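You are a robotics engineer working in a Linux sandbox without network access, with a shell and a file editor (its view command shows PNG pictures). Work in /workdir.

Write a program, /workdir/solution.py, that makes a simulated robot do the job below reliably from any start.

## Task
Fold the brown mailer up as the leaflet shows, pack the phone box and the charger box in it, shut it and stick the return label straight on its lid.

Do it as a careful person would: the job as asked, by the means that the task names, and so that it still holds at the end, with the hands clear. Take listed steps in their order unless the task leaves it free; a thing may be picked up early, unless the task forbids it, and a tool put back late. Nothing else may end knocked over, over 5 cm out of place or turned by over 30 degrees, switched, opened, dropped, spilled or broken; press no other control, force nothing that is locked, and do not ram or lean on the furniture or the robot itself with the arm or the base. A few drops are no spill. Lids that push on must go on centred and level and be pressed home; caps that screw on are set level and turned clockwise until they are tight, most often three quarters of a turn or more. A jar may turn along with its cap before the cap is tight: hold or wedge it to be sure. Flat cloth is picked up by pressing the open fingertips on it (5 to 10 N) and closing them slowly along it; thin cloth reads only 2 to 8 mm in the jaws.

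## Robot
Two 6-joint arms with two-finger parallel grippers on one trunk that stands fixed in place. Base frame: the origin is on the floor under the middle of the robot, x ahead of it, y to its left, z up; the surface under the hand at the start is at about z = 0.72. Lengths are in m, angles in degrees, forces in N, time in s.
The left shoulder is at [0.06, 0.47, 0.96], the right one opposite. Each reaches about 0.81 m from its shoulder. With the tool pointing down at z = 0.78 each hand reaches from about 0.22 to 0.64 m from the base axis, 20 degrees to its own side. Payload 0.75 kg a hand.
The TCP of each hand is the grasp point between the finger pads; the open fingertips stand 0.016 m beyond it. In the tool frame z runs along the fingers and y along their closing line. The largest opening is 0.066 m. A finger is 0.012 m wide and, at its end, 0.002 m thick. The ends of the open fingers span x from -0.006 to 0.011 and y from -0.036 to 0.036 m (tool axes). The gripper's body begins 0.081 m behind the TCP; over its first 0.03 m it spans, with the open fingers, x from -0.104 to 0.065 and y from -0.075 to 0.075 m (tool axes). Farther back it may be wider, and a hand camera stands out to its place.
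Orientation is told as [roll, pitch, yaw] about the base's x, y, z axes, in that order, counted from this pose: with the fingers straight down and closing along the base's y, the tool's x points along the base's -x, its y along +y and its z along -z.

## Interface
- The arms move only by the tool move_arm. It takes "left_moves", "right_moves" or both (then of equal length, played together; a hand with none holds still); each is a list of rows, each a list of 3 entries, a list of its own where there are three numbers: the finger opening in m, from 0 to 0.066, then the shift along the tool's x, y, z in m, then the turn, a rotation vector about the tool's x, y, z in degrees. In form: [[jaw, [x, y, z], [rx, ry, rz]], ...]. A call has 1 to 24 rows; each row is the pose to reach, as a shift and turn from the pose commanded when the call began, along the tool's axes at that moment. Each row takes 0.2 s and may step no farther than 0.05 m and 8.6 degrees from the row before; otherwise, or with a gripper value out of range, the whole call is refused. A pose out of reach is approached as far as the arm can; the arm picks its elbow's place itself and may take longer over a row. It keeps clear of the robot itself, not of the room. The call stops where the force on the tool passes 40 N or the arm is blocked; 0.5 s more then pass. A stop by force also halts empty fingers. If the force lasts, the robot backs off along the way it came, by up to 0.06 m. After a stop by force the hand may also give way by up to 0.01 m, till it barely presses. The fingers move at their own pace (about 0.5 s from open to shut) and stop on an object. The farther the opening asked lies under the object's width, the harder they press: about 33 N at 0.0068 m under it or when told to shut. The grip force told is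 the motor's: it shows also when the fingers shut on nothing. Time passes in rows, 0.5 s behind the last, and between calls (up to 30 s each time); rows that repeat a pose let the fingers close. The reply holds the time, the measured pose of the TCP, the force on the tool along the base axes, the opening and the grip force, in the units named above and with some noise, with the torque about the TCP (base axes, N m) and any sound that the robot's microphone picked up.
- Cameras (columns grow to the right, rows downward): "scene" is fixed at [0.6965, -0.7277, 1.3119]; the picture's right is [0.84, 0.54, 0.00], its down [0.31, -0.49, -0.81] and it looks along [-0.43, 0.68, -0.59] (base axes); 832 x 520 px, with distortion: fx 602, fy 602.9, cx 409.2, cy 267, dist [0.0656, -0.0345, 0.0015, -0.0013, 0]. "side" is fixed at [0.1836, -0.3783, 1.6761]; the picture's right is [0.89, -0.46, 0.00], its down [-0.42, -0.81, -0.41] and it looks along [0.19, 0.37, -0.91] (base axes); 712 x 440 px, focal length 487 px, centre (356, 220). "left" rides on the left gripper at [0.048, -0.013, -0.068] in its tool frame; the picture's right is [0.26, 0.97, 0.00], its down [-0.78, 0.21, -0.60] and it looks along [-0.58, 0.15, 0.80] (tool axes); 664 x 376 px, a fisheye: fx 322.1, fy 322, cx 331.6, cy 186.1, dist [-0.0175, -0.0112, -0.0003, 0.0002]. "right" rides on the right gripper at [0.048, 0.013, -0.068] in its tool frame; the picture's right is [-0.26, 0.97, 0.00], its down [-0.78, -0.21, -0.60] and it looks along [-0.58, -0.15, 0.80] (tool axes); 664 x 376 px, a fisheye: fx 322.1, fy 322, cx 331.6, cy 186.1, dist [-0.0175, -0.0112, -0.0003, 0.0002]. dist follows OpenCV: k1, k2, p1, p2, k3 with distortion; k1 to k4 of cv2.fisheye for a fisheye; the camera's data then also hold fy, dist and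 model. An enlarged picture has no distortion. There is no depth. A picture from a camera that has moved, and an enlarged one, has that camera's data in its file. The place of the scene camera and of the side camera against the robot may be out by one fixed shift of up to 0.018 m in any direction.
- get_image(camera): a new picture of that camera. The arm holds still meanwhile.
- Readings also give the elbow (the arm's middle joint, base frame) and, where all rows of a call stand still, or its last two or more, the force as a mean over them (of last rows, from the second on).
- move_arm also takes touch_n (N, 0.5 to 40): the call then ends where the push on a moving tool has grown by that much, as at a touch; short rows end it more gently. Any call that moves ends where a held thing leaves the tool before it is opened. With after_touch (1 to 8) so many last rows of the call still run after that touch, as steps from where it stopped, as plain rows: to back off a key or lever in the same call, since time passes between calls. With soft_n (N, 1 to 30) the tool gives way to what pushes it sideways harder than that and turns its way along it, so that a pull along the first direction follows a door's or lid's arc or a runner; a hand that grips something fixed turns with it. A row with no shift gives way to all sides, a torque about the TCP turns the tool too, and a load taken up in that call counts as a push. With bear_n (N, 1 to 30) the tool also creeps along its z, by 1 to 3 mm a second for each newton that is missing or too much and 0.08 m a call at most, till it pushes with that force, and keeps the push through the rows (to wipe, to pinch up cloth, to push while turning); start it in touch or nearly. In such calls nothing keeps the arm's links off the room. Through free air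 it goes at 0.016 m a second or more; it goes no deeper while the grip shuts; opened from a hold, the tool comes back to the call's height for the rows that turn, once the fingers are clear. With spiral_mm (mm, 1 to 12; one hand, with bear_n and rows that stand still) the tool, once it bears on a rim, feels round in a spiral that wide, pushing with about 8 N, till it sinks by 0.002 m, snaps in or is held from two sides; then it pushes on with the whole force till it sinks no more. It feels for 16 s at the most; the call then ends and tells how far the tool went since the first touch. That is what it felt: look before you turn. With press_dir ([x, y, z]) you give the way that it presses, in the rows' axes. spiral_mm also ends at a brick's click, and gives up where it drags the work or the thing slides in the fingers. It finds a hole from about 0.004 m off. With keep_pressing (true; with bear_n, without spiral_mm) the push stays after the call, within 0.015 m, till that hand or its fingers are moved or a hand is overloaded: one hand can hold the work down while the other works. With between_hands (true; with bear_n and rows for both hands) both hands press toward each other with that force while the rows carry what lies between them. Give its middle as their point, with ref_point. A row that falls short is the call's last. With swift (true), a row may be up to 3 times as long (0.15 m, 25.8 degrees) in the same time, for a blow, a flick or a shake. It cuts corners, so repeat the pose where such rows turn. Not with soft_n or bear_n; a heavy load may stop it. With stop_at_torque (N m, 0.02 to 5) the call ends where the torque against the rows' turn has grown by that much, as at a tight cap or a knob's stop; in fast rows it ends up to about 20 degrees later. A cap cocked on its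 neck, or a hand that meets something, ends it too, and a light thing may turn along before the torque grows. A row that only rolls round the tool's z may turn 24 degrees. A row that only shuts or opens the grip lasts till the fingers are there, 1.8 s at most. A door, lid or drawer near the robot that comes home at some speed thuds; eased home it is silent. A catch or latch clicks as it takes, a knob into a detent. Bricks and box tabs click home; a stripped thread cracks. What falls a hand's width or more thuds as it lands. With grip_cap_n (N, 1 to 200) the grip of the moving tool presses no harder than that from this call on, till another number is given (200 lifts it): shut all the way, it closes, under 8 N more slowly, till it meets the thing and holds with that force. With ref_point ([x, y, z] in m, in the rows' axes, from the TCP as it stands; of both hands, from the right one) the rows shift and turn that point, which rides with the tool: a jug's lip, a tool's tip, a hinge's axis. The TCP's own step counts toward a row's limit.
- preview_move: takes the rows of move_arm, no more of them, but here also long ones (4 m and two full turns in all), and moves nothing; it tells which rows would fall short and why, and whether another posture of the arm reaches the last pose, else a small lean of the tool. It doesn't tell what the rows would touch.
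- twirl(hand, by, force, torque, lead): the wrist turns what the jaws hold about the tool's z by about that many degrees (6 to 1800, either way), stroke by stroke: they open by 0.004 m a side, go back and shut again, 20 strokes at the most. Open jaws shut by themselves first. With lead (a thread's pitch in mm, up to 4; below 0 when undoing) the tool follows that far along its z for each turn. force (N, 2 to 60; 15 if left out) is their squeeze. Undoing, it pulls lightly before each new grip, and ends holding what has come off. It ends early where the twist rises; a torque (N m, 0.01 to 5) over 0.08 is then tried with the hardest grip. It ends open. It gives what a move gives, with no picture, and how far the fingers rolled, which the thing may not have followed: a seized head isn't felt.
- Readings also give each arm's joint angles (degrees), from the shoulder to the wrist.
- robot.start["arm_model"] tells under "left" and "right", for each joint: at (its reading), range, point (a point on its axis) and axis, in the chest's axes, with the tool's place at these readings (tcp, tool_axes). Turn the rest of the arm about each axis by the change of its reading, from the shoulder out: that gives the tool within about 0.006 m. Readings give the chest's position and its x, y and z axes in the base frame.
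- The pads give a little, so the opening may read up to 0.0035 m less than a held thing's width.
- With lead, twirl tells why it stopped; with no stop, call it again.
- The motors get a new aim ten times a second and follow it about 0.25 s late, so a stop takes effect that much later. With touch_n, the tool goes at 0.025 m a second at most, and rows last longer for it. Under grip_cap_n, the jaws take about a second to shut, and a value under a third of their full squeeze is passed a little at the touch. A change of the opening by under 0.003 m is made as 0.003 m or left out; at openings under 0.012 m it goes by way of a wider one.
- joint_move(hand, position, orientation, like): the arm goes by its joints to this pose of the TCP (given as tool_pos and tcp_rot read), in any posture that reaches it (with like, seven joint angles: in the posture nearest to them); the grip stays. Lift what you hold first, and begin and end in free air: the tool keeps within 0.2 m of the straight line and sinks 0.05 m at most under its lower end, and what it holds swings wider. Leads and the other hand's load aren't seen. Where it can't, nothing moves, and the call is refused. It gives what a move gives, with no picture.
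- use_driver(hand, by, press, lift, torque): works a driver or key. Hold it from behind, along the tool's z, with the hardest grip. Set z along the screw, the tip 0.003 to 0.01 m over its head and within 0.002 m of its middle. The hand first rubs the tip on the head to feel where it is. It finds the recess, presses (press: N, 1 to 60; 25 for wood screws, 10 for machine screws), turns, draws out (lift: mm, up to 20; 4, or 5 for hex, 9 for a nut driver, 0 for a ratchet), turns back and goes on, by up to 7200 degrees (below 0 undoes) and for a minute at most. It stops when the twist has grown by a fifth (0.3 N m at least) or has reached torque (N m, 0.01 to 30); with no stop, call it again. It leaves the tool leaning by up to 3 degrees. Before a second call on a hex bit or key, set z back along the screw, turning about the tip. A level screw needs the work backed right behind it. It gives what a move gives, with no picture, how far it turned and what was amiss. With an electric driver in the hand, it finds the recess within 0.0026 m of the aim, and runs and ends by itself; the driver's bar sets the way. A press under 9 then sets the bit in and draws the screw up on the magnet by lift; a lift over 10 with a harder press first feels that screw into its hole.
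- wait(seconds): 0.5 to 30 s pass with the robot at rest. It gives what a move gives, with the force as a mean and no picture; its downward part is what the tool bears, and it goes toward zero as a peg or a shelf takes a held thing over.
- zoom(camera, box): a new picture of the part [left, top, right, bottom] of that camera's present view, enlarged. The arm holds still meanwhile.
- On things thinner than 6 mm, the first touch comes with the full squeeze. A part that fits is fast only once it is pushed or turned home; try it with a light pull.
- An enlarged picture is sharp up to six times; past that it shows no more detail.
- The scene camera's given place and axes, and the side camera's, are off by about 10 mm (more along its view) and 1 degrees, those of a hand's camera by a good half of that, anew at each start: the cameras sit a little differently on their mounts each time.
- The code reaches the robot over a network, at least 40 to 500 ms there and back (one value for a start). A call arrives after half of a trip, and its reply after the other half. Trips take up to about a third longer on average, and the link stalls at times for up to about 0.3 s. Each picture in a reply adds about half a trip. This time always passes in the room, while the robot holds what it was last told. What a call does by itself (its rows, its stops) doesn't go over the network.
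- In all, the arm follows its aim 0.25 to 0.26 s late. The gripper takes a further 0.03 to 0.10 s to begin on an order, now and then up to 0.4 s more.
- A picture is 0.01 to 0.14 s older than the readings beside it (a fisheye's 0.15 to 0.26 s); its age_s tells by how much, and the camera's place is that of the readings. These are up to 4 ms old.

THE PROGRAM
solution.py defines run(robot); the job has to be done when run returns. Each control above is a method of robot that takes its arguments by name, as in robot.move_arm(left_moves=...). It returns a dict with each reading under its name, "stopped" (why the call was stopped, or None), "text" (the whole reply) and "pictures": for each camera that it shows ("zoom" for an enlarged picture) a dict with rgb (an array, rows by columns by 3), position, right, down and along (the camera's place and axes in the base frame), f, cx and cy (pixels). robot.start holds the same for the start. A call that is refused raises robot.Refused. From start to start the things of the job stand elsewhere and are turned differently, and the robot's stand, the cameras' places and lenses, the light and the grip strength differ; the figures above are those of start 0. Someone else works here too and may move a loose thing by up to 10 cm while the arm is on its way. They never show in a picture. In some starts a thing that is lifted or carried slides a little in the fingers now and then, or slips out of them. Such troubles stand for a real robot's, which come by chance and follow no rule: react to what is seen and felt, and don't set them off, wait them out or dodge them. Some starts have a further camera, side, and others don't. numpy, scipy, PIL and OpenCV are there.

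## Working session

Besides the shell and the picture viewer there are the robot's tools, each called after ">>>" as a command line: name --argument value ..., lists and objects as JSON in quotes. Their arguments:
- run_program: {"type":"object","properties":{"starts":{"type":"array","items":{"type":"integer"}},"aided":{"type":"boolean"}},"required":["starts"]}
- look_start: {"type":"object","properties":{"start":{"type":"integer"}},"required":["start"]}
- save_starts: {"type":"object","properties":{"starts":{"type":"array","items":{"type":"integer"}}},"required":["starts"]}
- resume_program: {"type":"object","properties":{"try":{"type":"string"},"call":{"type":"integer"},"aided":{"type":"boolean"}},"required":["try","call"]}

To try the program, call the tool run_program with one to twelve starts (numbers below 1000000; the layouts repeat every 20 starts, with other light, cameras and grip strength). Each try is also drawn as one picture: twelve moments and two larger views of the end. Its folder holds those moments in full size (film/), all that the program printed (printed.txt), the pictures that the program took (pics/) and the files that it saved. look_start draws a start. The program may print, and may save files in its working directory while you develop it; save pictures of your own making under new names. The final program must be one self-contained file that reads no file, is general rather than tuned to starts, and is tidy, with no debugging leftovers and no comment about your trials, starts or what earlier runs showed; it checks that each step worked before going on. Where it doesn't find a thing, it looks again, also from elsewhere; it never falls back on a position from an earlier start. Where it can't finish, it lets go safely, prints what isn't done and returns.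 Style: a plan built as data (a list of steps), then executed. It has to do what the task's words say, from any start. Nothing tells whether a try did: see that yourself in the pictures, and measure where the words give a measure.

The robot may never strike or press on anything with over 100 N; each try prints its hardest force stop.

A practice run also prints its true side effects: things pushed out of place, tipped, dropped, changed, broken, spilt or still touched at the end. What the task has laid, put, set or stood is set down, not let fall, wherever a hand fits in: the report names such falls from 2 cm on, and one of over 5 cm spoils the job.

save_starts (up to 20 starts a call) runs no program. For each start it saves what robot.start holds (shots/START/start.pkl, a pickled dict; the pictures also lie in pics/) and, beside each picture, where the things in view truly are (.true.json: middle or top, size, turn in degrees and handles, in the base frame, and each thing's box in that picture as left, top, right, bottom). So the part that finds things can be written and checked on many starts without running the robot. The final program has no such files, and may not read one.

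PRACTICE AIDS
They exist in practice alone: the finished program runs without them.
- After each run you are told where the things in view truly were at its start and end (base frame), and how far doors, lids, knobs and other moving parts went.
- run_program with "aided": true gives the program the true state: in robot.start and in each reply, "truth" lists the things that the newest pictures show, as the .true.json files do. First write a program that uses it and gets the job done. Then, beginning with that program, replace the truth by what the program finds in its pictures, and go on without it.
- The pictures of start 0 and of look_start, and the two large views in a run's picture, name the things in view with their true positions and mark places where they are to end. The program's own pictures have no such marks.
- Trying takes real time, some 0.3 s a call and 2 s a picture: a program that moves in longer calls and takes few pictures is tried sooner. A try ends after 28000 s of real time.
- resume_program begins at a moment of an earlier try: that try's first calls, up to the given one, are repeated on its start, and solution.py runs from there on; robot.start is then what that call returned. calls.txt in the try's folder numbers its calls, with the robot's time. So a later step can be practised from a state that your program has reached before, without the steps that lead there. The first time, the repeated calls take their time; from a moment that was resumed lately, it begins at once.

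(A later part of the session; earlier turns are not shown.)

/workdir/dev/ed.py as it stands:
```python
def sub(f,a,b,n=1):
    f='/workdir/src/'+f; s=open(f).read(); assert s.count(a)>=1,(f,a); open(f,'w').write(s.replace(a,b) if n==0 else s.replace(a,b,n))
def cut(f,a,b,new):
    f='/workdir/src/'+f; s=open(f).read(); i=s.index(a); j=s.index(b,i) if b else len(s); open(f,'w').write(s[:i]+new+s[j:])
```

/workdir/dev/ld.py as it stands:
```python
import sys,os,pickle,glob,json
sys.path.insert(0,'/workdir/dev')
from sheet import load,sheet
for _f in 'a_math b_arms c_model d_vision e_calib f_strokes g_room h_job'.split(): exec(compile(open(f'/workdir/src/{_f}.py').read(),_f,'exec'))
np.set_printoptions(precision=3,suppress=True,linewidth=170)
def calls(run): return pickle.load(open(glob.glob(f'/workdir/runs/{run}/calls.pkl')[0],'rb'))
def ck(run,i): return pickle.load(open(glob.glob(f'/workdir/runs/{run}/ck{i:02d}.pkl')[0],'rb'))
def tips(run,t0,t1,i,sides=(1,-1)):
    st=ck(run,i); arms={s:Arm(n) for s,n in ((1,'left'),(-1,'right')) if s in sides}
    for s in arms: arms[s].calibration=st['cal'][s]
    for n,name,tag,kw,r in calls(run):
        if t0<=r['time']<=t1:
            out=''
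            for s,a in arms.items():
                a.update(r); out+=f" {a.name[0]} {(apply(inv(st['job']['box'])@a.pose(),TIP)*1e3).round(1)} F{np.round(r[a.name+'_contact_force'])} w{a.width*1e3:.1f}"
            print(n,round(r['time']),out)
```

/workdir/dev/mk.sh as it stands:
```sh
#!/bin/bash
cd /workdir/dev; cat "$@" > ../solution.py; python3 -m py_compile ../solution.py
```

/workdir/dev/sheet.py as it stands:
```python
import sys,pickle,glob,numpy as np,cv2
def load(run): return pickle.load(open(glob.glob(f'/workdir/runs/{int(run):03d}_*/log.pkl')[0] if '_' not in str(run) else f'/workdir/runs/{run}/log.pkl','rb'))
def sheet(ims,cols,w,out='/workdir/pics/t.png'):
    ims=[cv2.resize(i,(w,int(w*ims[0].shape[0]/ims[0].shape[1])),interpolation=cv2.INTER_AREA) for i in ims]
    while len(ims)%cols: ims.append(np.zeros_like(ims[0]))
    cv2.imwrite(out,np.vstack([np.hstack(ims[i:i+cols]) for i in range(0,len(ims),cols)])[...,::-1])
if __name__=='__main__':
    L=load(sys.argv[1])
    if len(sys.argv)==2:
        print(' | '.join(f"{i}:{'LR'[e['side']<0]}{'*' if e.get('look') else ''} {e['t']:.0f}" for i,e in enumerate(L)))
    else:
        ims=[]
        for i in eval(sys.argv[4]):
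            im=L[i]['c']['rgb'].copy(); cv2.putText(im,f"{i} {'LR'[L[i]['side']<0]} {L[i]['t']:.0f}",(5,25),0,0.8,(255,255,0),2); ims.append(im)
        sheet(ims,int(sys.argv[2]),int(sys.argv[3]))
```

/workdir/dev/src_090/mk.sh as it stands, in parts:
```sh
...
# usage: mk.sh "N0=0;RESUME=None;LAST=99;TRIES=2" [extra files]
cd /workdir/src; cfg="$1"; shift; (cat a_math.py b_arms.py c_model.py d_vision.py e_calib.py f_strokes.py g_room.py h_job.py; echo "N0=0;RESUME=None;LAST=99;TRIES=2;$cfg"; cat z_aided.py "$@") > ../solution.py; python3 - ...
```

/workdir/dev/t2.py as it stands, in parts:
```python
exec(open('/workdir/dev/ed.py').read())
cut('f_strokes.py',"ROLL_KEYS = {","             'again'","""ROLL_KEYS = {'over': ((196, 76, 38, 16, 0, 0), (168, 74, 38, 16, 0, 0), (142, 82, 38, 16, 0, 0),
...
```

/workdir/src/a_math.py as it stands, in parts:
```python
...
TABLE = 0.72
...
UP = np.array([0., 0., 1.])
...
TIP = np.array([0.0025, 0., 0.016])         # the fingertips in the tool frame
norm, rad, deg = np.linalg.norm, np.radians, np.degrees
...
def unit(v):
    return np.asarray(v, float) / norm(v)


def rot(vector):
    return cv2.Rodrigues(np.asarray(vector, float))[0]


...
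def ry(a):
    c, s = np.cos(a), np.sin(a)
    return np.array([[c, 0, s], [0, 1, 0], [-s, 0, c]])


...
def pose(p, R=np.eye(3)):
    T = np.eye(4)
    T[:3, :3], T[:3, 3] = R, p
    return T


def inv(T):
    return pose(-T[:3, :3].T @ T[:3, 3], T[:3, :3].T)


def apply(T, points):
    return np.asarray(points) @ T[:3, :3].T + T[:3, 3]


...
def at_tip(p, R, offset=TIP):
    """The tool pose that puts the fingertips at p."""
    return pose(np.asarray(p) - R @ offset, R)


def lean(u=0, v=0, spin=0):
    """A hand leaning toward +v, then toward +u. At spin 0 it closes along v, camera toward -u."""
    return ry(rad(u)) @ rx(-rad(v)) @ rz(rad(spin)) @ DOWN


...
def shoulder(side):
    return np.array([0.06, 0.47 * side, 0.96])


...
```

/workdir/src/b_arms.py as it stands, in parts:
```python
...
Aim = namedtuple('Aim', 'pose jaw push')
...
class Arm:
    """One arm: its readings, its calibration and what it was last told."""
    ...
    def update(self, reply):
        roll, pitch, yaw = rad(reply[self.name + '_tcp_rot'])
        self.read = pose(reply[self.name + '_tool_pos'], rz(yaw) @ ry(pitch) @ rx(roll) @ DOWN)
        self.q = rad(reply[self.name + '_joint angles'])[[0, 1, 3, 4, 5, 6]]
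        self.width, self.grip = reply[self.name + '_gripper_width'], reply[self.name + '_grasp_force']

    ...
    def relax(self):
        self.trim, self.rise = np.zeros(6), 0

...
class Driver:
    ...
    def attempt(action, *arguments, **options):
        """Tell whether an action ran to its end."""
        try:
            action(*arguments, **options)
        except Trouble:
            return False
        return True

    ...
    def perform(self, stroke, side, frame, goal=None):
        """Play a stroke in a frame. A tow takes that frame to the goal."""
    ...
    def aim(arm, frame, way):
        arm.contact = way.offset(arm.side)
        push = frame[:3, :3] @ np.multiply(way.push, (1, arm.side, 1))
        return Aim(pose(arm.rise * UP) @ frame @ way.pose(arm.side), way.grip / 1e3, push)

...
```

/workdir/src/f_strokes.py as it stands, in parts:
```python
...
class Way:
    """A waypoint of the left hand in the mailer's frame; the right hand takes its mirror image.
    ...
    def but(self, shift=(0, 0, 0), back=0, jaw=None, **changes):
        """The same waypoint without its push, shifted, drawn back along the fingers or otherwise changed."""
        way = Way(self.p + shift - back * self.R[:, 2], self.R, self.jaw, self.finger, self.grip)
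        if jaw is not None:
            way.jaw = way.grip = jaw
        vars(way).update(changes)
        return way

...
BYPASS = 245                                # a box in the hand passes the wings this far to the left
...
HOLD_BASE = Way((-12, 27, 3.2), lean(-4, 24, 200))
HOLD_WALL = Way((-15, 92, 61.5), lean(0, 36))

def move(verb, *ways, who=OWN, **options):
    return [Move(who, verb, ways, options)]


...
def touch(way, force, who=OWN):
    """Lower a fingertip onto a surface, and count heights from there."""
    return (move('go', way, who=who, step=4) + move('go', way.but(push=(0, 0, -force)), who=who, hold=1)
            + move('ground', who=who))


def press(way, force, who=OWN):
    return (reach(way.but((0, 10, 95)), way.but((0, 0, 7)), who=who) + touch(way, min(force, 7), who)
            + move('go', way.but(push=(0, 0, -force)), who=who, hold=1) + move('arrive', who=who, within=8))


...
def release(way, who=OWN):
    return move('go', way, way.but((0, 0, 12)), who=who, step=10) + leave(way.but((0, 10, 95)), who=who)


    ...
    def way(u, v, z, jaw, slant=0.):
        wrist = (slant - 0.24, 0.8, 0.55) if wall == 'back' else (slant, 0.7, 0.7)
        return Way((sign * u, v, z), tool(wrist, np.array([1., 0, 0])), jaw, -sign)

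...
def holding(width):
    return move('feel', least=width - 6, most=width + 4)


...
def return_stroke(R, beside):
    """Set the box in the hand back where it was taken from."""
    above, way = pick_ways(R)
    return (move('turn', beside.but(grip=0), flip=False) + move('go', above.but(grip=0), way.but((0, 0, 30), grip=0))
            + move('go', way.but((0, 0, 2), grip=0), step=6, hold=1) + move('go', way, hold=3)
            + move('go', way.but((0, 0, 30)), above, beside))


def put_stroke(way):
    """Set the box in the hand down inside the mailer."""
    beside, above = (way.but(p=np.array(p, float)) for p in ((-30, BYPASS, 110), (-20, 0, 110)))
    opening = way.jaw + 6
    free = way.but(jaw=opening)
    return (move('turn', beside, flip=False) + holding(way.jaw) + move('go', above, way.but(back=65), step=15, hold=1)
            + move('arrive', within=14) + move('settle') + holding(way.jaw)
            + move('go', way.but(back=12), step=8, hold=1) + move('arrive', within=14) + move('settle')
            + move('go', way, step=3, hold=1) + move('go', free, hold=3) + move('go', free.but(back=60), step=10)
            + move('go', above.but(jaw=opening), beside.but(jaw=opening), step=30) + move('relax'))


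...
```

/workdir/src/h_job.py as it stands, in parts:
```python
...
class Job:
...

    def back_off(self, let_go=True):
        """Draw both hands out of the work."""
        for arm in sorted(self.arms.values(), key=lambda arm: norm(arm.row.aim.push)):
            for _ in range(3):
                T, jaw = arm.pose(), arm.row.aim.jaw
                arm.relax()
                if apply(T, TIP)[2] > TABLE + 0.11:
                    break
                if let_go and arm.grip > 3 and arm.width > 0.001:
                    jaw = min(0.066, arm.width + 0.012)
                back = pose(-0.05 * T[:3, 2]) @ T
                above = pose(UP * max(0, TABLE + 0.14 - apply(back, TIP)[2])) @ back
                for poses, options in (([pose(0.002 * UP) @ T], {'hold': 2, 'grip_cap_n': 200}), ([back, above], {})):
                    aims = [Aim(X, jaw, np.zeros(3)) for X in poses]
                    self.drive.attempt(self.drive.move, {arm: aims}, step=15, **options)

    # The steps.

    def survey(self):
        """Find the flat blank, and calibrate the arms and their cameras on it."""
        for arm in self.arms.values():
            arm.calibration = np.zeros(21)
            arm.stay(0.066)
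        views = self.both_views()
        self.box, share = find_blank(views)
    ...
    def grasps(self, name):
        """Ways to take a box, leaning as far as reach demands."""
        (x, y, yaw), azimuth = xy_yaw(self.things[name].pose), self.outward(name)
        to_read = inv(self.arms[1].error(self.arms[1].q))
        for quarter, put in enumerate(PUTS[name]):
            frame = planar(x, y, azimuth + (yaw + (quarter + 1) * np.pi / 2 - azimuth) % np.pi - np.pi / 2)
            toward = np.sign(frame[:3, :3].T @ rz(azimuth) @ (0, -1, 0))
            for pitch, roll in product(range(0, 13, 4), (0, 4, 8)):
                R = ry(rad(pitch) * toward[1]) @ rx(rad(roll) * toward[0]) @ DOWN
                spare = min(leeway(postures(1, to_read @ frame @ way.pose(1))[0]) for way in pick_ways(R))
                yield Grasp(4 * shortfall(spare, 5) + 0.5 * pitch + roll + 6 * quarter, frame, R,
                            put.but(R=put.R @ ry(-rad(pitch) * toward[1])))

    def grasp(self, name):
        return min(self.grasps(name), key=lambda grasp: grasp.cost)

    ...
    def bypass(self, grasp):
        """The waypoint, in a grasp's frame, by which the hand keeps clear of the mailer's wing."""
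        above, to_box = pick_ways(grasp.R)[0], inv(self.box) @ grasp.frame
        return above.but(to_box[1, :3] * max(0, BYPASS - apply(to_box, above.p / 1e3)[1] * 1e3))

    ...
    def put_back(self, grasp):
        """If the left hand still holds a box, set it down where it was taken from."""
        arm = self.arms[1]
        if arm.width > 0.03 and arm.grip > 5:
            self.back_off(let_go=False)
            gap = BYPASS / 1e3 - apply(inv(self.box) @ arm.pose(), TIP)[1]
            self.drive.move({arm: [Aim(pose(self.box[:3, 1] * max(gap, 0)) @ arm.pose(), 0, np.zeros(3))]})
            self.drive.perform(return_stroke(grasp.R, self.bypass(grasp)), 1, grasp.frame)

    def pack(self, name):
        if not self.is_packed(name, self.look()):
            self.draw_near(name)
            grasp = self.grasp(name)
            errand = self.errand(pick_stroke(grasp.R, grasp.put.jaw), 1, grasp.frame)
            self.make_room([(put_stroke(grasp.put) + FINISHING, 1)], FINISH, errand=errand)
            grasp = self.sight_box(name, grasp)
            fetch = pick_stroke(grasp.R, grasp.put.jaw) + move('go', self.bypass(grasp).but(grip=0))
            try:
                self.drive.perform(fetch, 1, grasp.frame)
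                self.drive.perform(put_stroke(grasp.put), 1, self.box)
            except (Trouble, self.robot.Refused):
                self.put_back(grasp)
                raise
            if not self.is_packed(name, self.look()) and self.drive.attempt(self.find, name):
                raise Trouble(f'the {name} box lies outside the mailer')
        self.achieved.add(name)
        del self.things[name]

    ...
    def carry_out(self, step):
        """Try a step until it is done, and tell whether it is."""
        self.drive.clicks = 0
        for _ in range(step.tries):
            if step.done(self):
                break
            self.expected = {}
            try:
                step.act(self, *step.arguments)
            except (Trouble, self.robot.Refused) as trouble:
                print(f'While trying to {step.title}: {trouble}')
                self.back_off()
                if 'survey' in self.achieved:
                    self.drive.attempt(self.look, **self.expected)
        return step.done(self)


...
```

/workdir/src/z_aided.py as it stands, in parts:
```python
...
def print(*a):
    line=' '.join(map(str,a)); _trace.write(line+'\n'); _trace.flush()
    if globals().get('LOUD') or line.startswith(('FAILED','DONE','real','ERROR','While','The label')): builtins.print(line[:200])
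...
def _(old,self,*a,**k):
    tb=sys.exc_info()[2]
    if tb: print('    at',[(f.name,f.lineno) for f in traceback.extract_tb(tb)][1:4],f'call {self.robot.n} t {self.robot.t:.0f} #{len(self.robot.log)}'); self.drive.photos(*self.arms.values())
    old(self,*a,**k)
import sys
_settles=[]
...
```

```bash
cd /workdir; cat > /tmp/a.py <<'E'
exec(open('/workdir/dev/ld.py').read())
tips('096_start48',1364,1402,15)
run='096_start54'; st=ck(run,13); a=Arm('left'); a.calibration=st['cal'][1]
L=pickle.load(open(f'/workdir/runs/{run}/log.pkl','rb'))
for k in (83,84,86): print(k,L[k]['truth']['charger box'].get('middle'),L[k]['truth']['charger box'].get('turn'),'charger box' in L[k]['now'])
for n,name,tag,kw,r in calls(run):
    if 1468<=r['time']<=1484:
        a.update(r); T=a.pose(); print(n,name[:5],round(r['time']),(apply(T,TIP)*1e3).round(),f'w{a.width*1e3:.1f}')
E
python3 /tmp/a.py; python3 dev/sheet.py 096_start48 2 600 "[80,81]"
```

```text
724 1369  l [-10.5 193.3 144.1] F[ 1. -0.  2.] w66.0 r [  -3.9 -250.5  168.4] F[-2. -1.  2.] w66.0
725 1370  l [-10.8 193.4 144.2] F[ 2. -1.  1.] w66.0 r [  -2.5 -249.4  169.7] F[-4. -2.  0.] w0.0
726 1372  l [-10.9 193.6 144.1] F[ 1. -1.  2.] w66.0 r [ -13.  -192.1  147.5] F[0. 0. 2.] w0.0
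727 1375  l [-11.2 193.9 144.1] F[ 1. -0.  2.] w66.0 r [-17.5 -91.8  67.2] F[-2. -2.  2.] w0.0
728 1376  l [-11.2 194.  144. ] F[-0. -1.  1.] w66.0 r [-15.3 -90.5  68.5] F[-5. -2.  1.] w0.0
729 1377  l [-11.3 194.  143.9] F[ 0. -2.  1.] w66.0 r [-16.  -92.7  66.8] F[ 5.  3. -3.] w0.0
730 1378  l [-11.3 194.1 143.9] F[-0. -1.  1.] w66.0 r [-15.1 -92.9  67.1] F[ 1.  1. -3.] w0.0
731 1380  l [-11.4 194.2 143.8] F[ 0. -1.  1.] w66.0 r [-14.7 -92.4  67.9] F[ 0. -0. -3.] w0.0
732 1381  l [-11.5 194.3 143.7] F[ 1. -1.  1.] w66.0 r [-12.7 -91.9  63.3] F[-1. -2.  5.] w0.0
733 1382  l [-11.6 194.4 143.7] F[ 1. -1.  1.] w66.0 r [-12.6 -92.1  63. ] F[-1.  1. 13.] w0.0
734 1384  l [-11.5 194.5 143.6] F[-1.  0. -2.] w66.0 r [-12.6 -96.6  63. ] F[ 1.  1. 24.] w0.0
735 1386  l [-64.4  72.5 128.6] F[-1.  3.  3.] w66.0 r [-12.8 -96.4  63. ] F[-0.  4. 23.] w0.0
736 1389  l [-63.7  72.2 127.4] F[-2.  3.  2.] w0.0 r [-12.8 -96.5  62.9] F[-1.  2. 24.] w0.0
737 1390  l [-63.7  72.1 127.4] F[-2.  2.  3.] w0.0 r [-12.8 -96.6  62.9] F[ 0.  2. 23.] w0.0
740 1393  l [-63.6  71.9 127.4] F[0. 1. 2.] w0.0 r [-11.1 -96.1  65.3] F[ 3.  2. -3.] w0.0
741 1396  l [-63.6  71.7 127.4] F[0. 2. 1.] w0.0 r [ -14.4 -124.2  138.7] F[-1.  0. -3.] w0.0
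742 1397  l [-63.6  71.6 127.6] F[-1.  1.  3.] w65.8 r [ -14.3 -124.6  139.4] F[-1.  0. -2.] w0.0
743 1401  l [ -0.8 251.3 161.2] F[ 0. -0. -3.] w66.0 r [ -13.3 -124.4  140.7] F[ 0.  0. -3.] w0.0
83 None None True
84 None None True
86 None None True
765 move_ 1470 [539. 355. 755.] w64.4
766 move_ 1471 [540. 353. 753.] w64.4
767 move_ 1472 [540. 353. 755.] w64.4
768 move_ 1474 [540. 352. 723.] w64.4
769 move_ 1476 [539. 352. 722.] w64.4
770 move_ 1477 [539. 353. 722.] w64.4
771 move_ 1478 [538. 353. 724.] w64.4
772 move_ 1479 [541. 352. 724.] w64.4
773 move_ 1481 [539. 352. 723.] w64.4
774 move_ 1482 [538. 354. 724.] w64.4
```

View /workdir/pics/t.png

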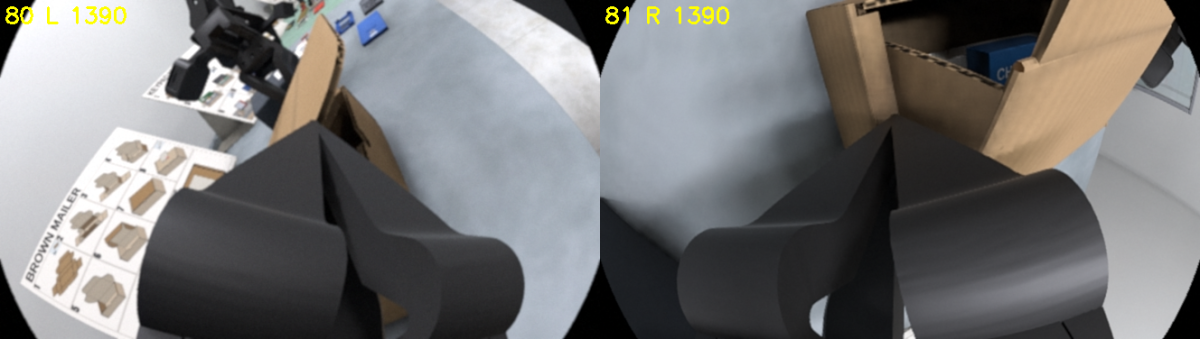

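```bash
cd /workdir; cat > /tmp/a.py <<'E'
exec(open('/workdir/dev/ld.py').read())
L=pickle.load(open('/workdir/runs/096_start48/log.pkl','rb'))
print(L[80]['truth']['brown mailer'])
for k in (78,80,82): print(k,[(n,L[k]['truth'][n].get('pos',L[k]['truth'][n].get('at')),L[k]['truth'][n].get('now')) for n in ('brown mailer','lid','tuck') if n in L[k]['now']])
L=pickle.load(open('/workdir/runs/096_start54/log.pkl','rb'))
for k in (81,83,84,86): print(k,L[k]['t'],str(L[k]['truth']['charger box'])[:120])
E
python3 /tmp/a.py | cut -c1-400
```

```text
{'name': 'brown mailer', 'centre': [0.396, -0.009, 0.726], 'size': [0.196, 0.113, 0.003], 'yaw': -80.0, 'tilt': 3, 'foot_top_z': [0.72, 0.732]}
78 [('brown mailer', None, None)]
80 [('brown mailer', None, None), ('lid', None, 64.0), ('tuck', None, -1.2)]
82 [('brown mailer', None, None), ('tuck', None, 1.5)]
81 1460.0 {'name': 'charger box', 'centre': [0.534, 0.361, 0.729], 'size': [0.056, 0.04, 0.018], 'yaw': -98.0, 'tilt': 0, 'foot_to
83 1466.7 {'name': 'charger box', 'centre': [0.534, 0.361, 0.729], 'size': [0.056, 0.04, 0.018], 'yaw': -98.0, 'tilt': 0, 'foot_to
84 1485.7 {'name': 'charger box', 'centre': [0.457, 0.361, 0.729], 'size': [0.056, 0.04, 0.018], 'yaw': -109.0, 'tilt': 0, 'foot_t
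86 1496.9 {'name': 'charger box', 'centre': [0.457, 0.361, 0.729], 'size': [0.056, 0.04, 0.018], 'yaw': -109.0, 'tilt': 0, 'foot_t
```

```bash
cd /workdir; cat > /tmp/e.py <<'E'
exec(open('/workdir/dev/ed.py').read())
sub('f_strokes.py',"HOLD_WALL = Way((-15, 92, 61.5), lean(0, 36))","HOLD_WALL = Way((-15, 92, 61.5), lean(0, 36), push=(0, -3, 0))      # inward as well, lest the mailer tip")
sub('f_strokes.py',"""    return (move('go', way, who=who, step=4) + move(""","""    return (move('go', way.but(), who=who, step=4) + move(""")
sub('f_strokes.py',"""            + move('go', way.but(push=(0, 0, -force)), who=who, hold=1) + move('arrive', who=who, within=8))""",
"""            + move('go', way.but(push=way.push - force * UP), who=who, hold=1) + move('arrive', who=who, within=8))""")
sub('f_strokes.py',"return move('go', way, way.but((0, 0, 12)), who=who, step=10)","return move('go', way.but(), way.but((0, 0, 12)), who=who, step=10)")
sub('f_strokes.py',"""            + move('arrive', within=14) + move('settle') + holding(way.jaw)
            + move('go', way.but(back=12), step=8, hold=1) + move('arrive', within=14) + move('settle')
""","""            + move('arrive', within=14) + move('settle') + holding(way.jaw)
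            + move('go', way.but(back=22), step=8, hold=1) + move('arrive', within=14) + move('settle')
""")
cut('h_job.py','    def back_off(','    # The steps.','''    def withdraw(self, arm, let_go=True):
        """Draw a hand back, up and to its own side, leaning it if reach demands. Tell whether it is out."""
        def go(*tips, **options):
            aims = [Aim(at_tip(p, R), jaw, np.zeros(3)) for p in tips]
            return self.drive.attempt(self.drive.move, {arm: aims}, step=15, **options)

        def is_high():
            return apply(arm.pose(), TIP)[2] > TABLE + 0.11

        def gap():
            return max(0, BYPASS / 1e3 - arm.side * apply(inv(self.box) @ arm.pose(), TIP)[1])

        for tilt in (0, 0, 12, 24):
            if is_high() and gap() < 0.07:
                break
            arm.relax()
            tip, R, jaw = apply(arm.pose(), TIP), arm.pose()[:3, :3], arm.row.aim.jaw
            if let_go and arm.grip > 3 and arm.width > 0.001:
                jaw = min(0.066, arm.width + 0.012)
            go(tip + 0.002 * UP, hold=2, grip_cap_n=200)
            back = tip - 0.05 * R[:, 2]
            above = np.r_[back[:2], max(back[2], TABLE + 0.14)]
            R = rot(rad(tilt) * unit(np.cross(tip - shoulder(arm.side), UP))) @ R
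            if go(back, above) and is_high():
                go(above + arm.side * gap() * self.box[:3, 1])
        return is_high()

    def back_off(self):
        """Draw both hands out of the work, the one that holds it down last. Tell whether they are out."""
        return all([self.withdraw(arm) for arm in sorted(self.arms.values(), key=lambda arm: norm(arm.row.aim.push))])

''')
cut('h_job.py','''        if arm.width > 0.03 and arm.grip > 5:''','''    def pack(self''','''        if arm.width > 0.03 and arm.grip > 5 and self.withdraw(arm, let_go=False):
            self.drive.perform(return_stroke(grasp.R, self.bypass(grasp)), 1, grasp.frame)

''')
sub('h_job.py','''6 * quarter, frame, R,
                            put.but(R=put.R @ ry(-rad(pitch) * toward[1])))''','''6 * quarter, frame, R, put)''')
sub('h_job.py','''                self.back_off()
                if 'survey' in self.achieved:''','''                if not self.back_off():
                    return False
                if 'survey' in self.achieved:''')
sub('z_aided.py','''    old(self,*a,**k)
import sys''','''    return old(self,*a,**k)
import sys''')
E
python3 /tmp/e.py; cd src; ./mk.sh "RESUME=[('096_start40',12),('096_start48',14)];LAST=16;TRIES=4;LOUD=1"; grep "^1[24] " ../runs/096_start4[08]/trace.txt
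```

```text
../runs/096_start40/trace.txt:12 pack the phone box @527
../runs/096_start48/trace.txt:12 pack the phone box @552
../runs/096_start48/trace.txt:14 fold the wings in @679
```

```bash
cd /workdir; ls; ls src; wc -l src/*.py; cat src/mk.sh
```

```text
__pycache__
dev
geo.py
pics
poses.json
rect.py
runs
shots
solution.py
src
start0
tab.py
top.py
trace.txt
a_math.py
b_arms.py
c_model.py
d_vision.py
e_calib.py
f_strokes.py
g_room.py
h_job.py
mk.sh
z_aided.py
   196 src/a_math.py
   323 src/b_arms.py
    62 src/c_model.py
   326 src/d_vision.py
    37 src/e_calib.py
   456 src/f_strokes.py
   222 src/g_room.py
   503 src/h_job.py
   127 src/z_aided.py
  2252 total
#!/bin/bash
# usage: mk.sh "N0=0;RESUME=None;LAST=99;TRIES=2" [extra files]
cd /workdir/src; cfg="$1"; shift; (cat a_math.py b_arms.py c_model.py d_vision.py e_calib.py f_strokes.py g_room.py h_job.py; echo "N0=0;RESUME=None;LAST=99;TRIES=2;$cfg"; cat z_aided.py "$@") > ../solution.py; python3 -m py_compile ../solution.py
```

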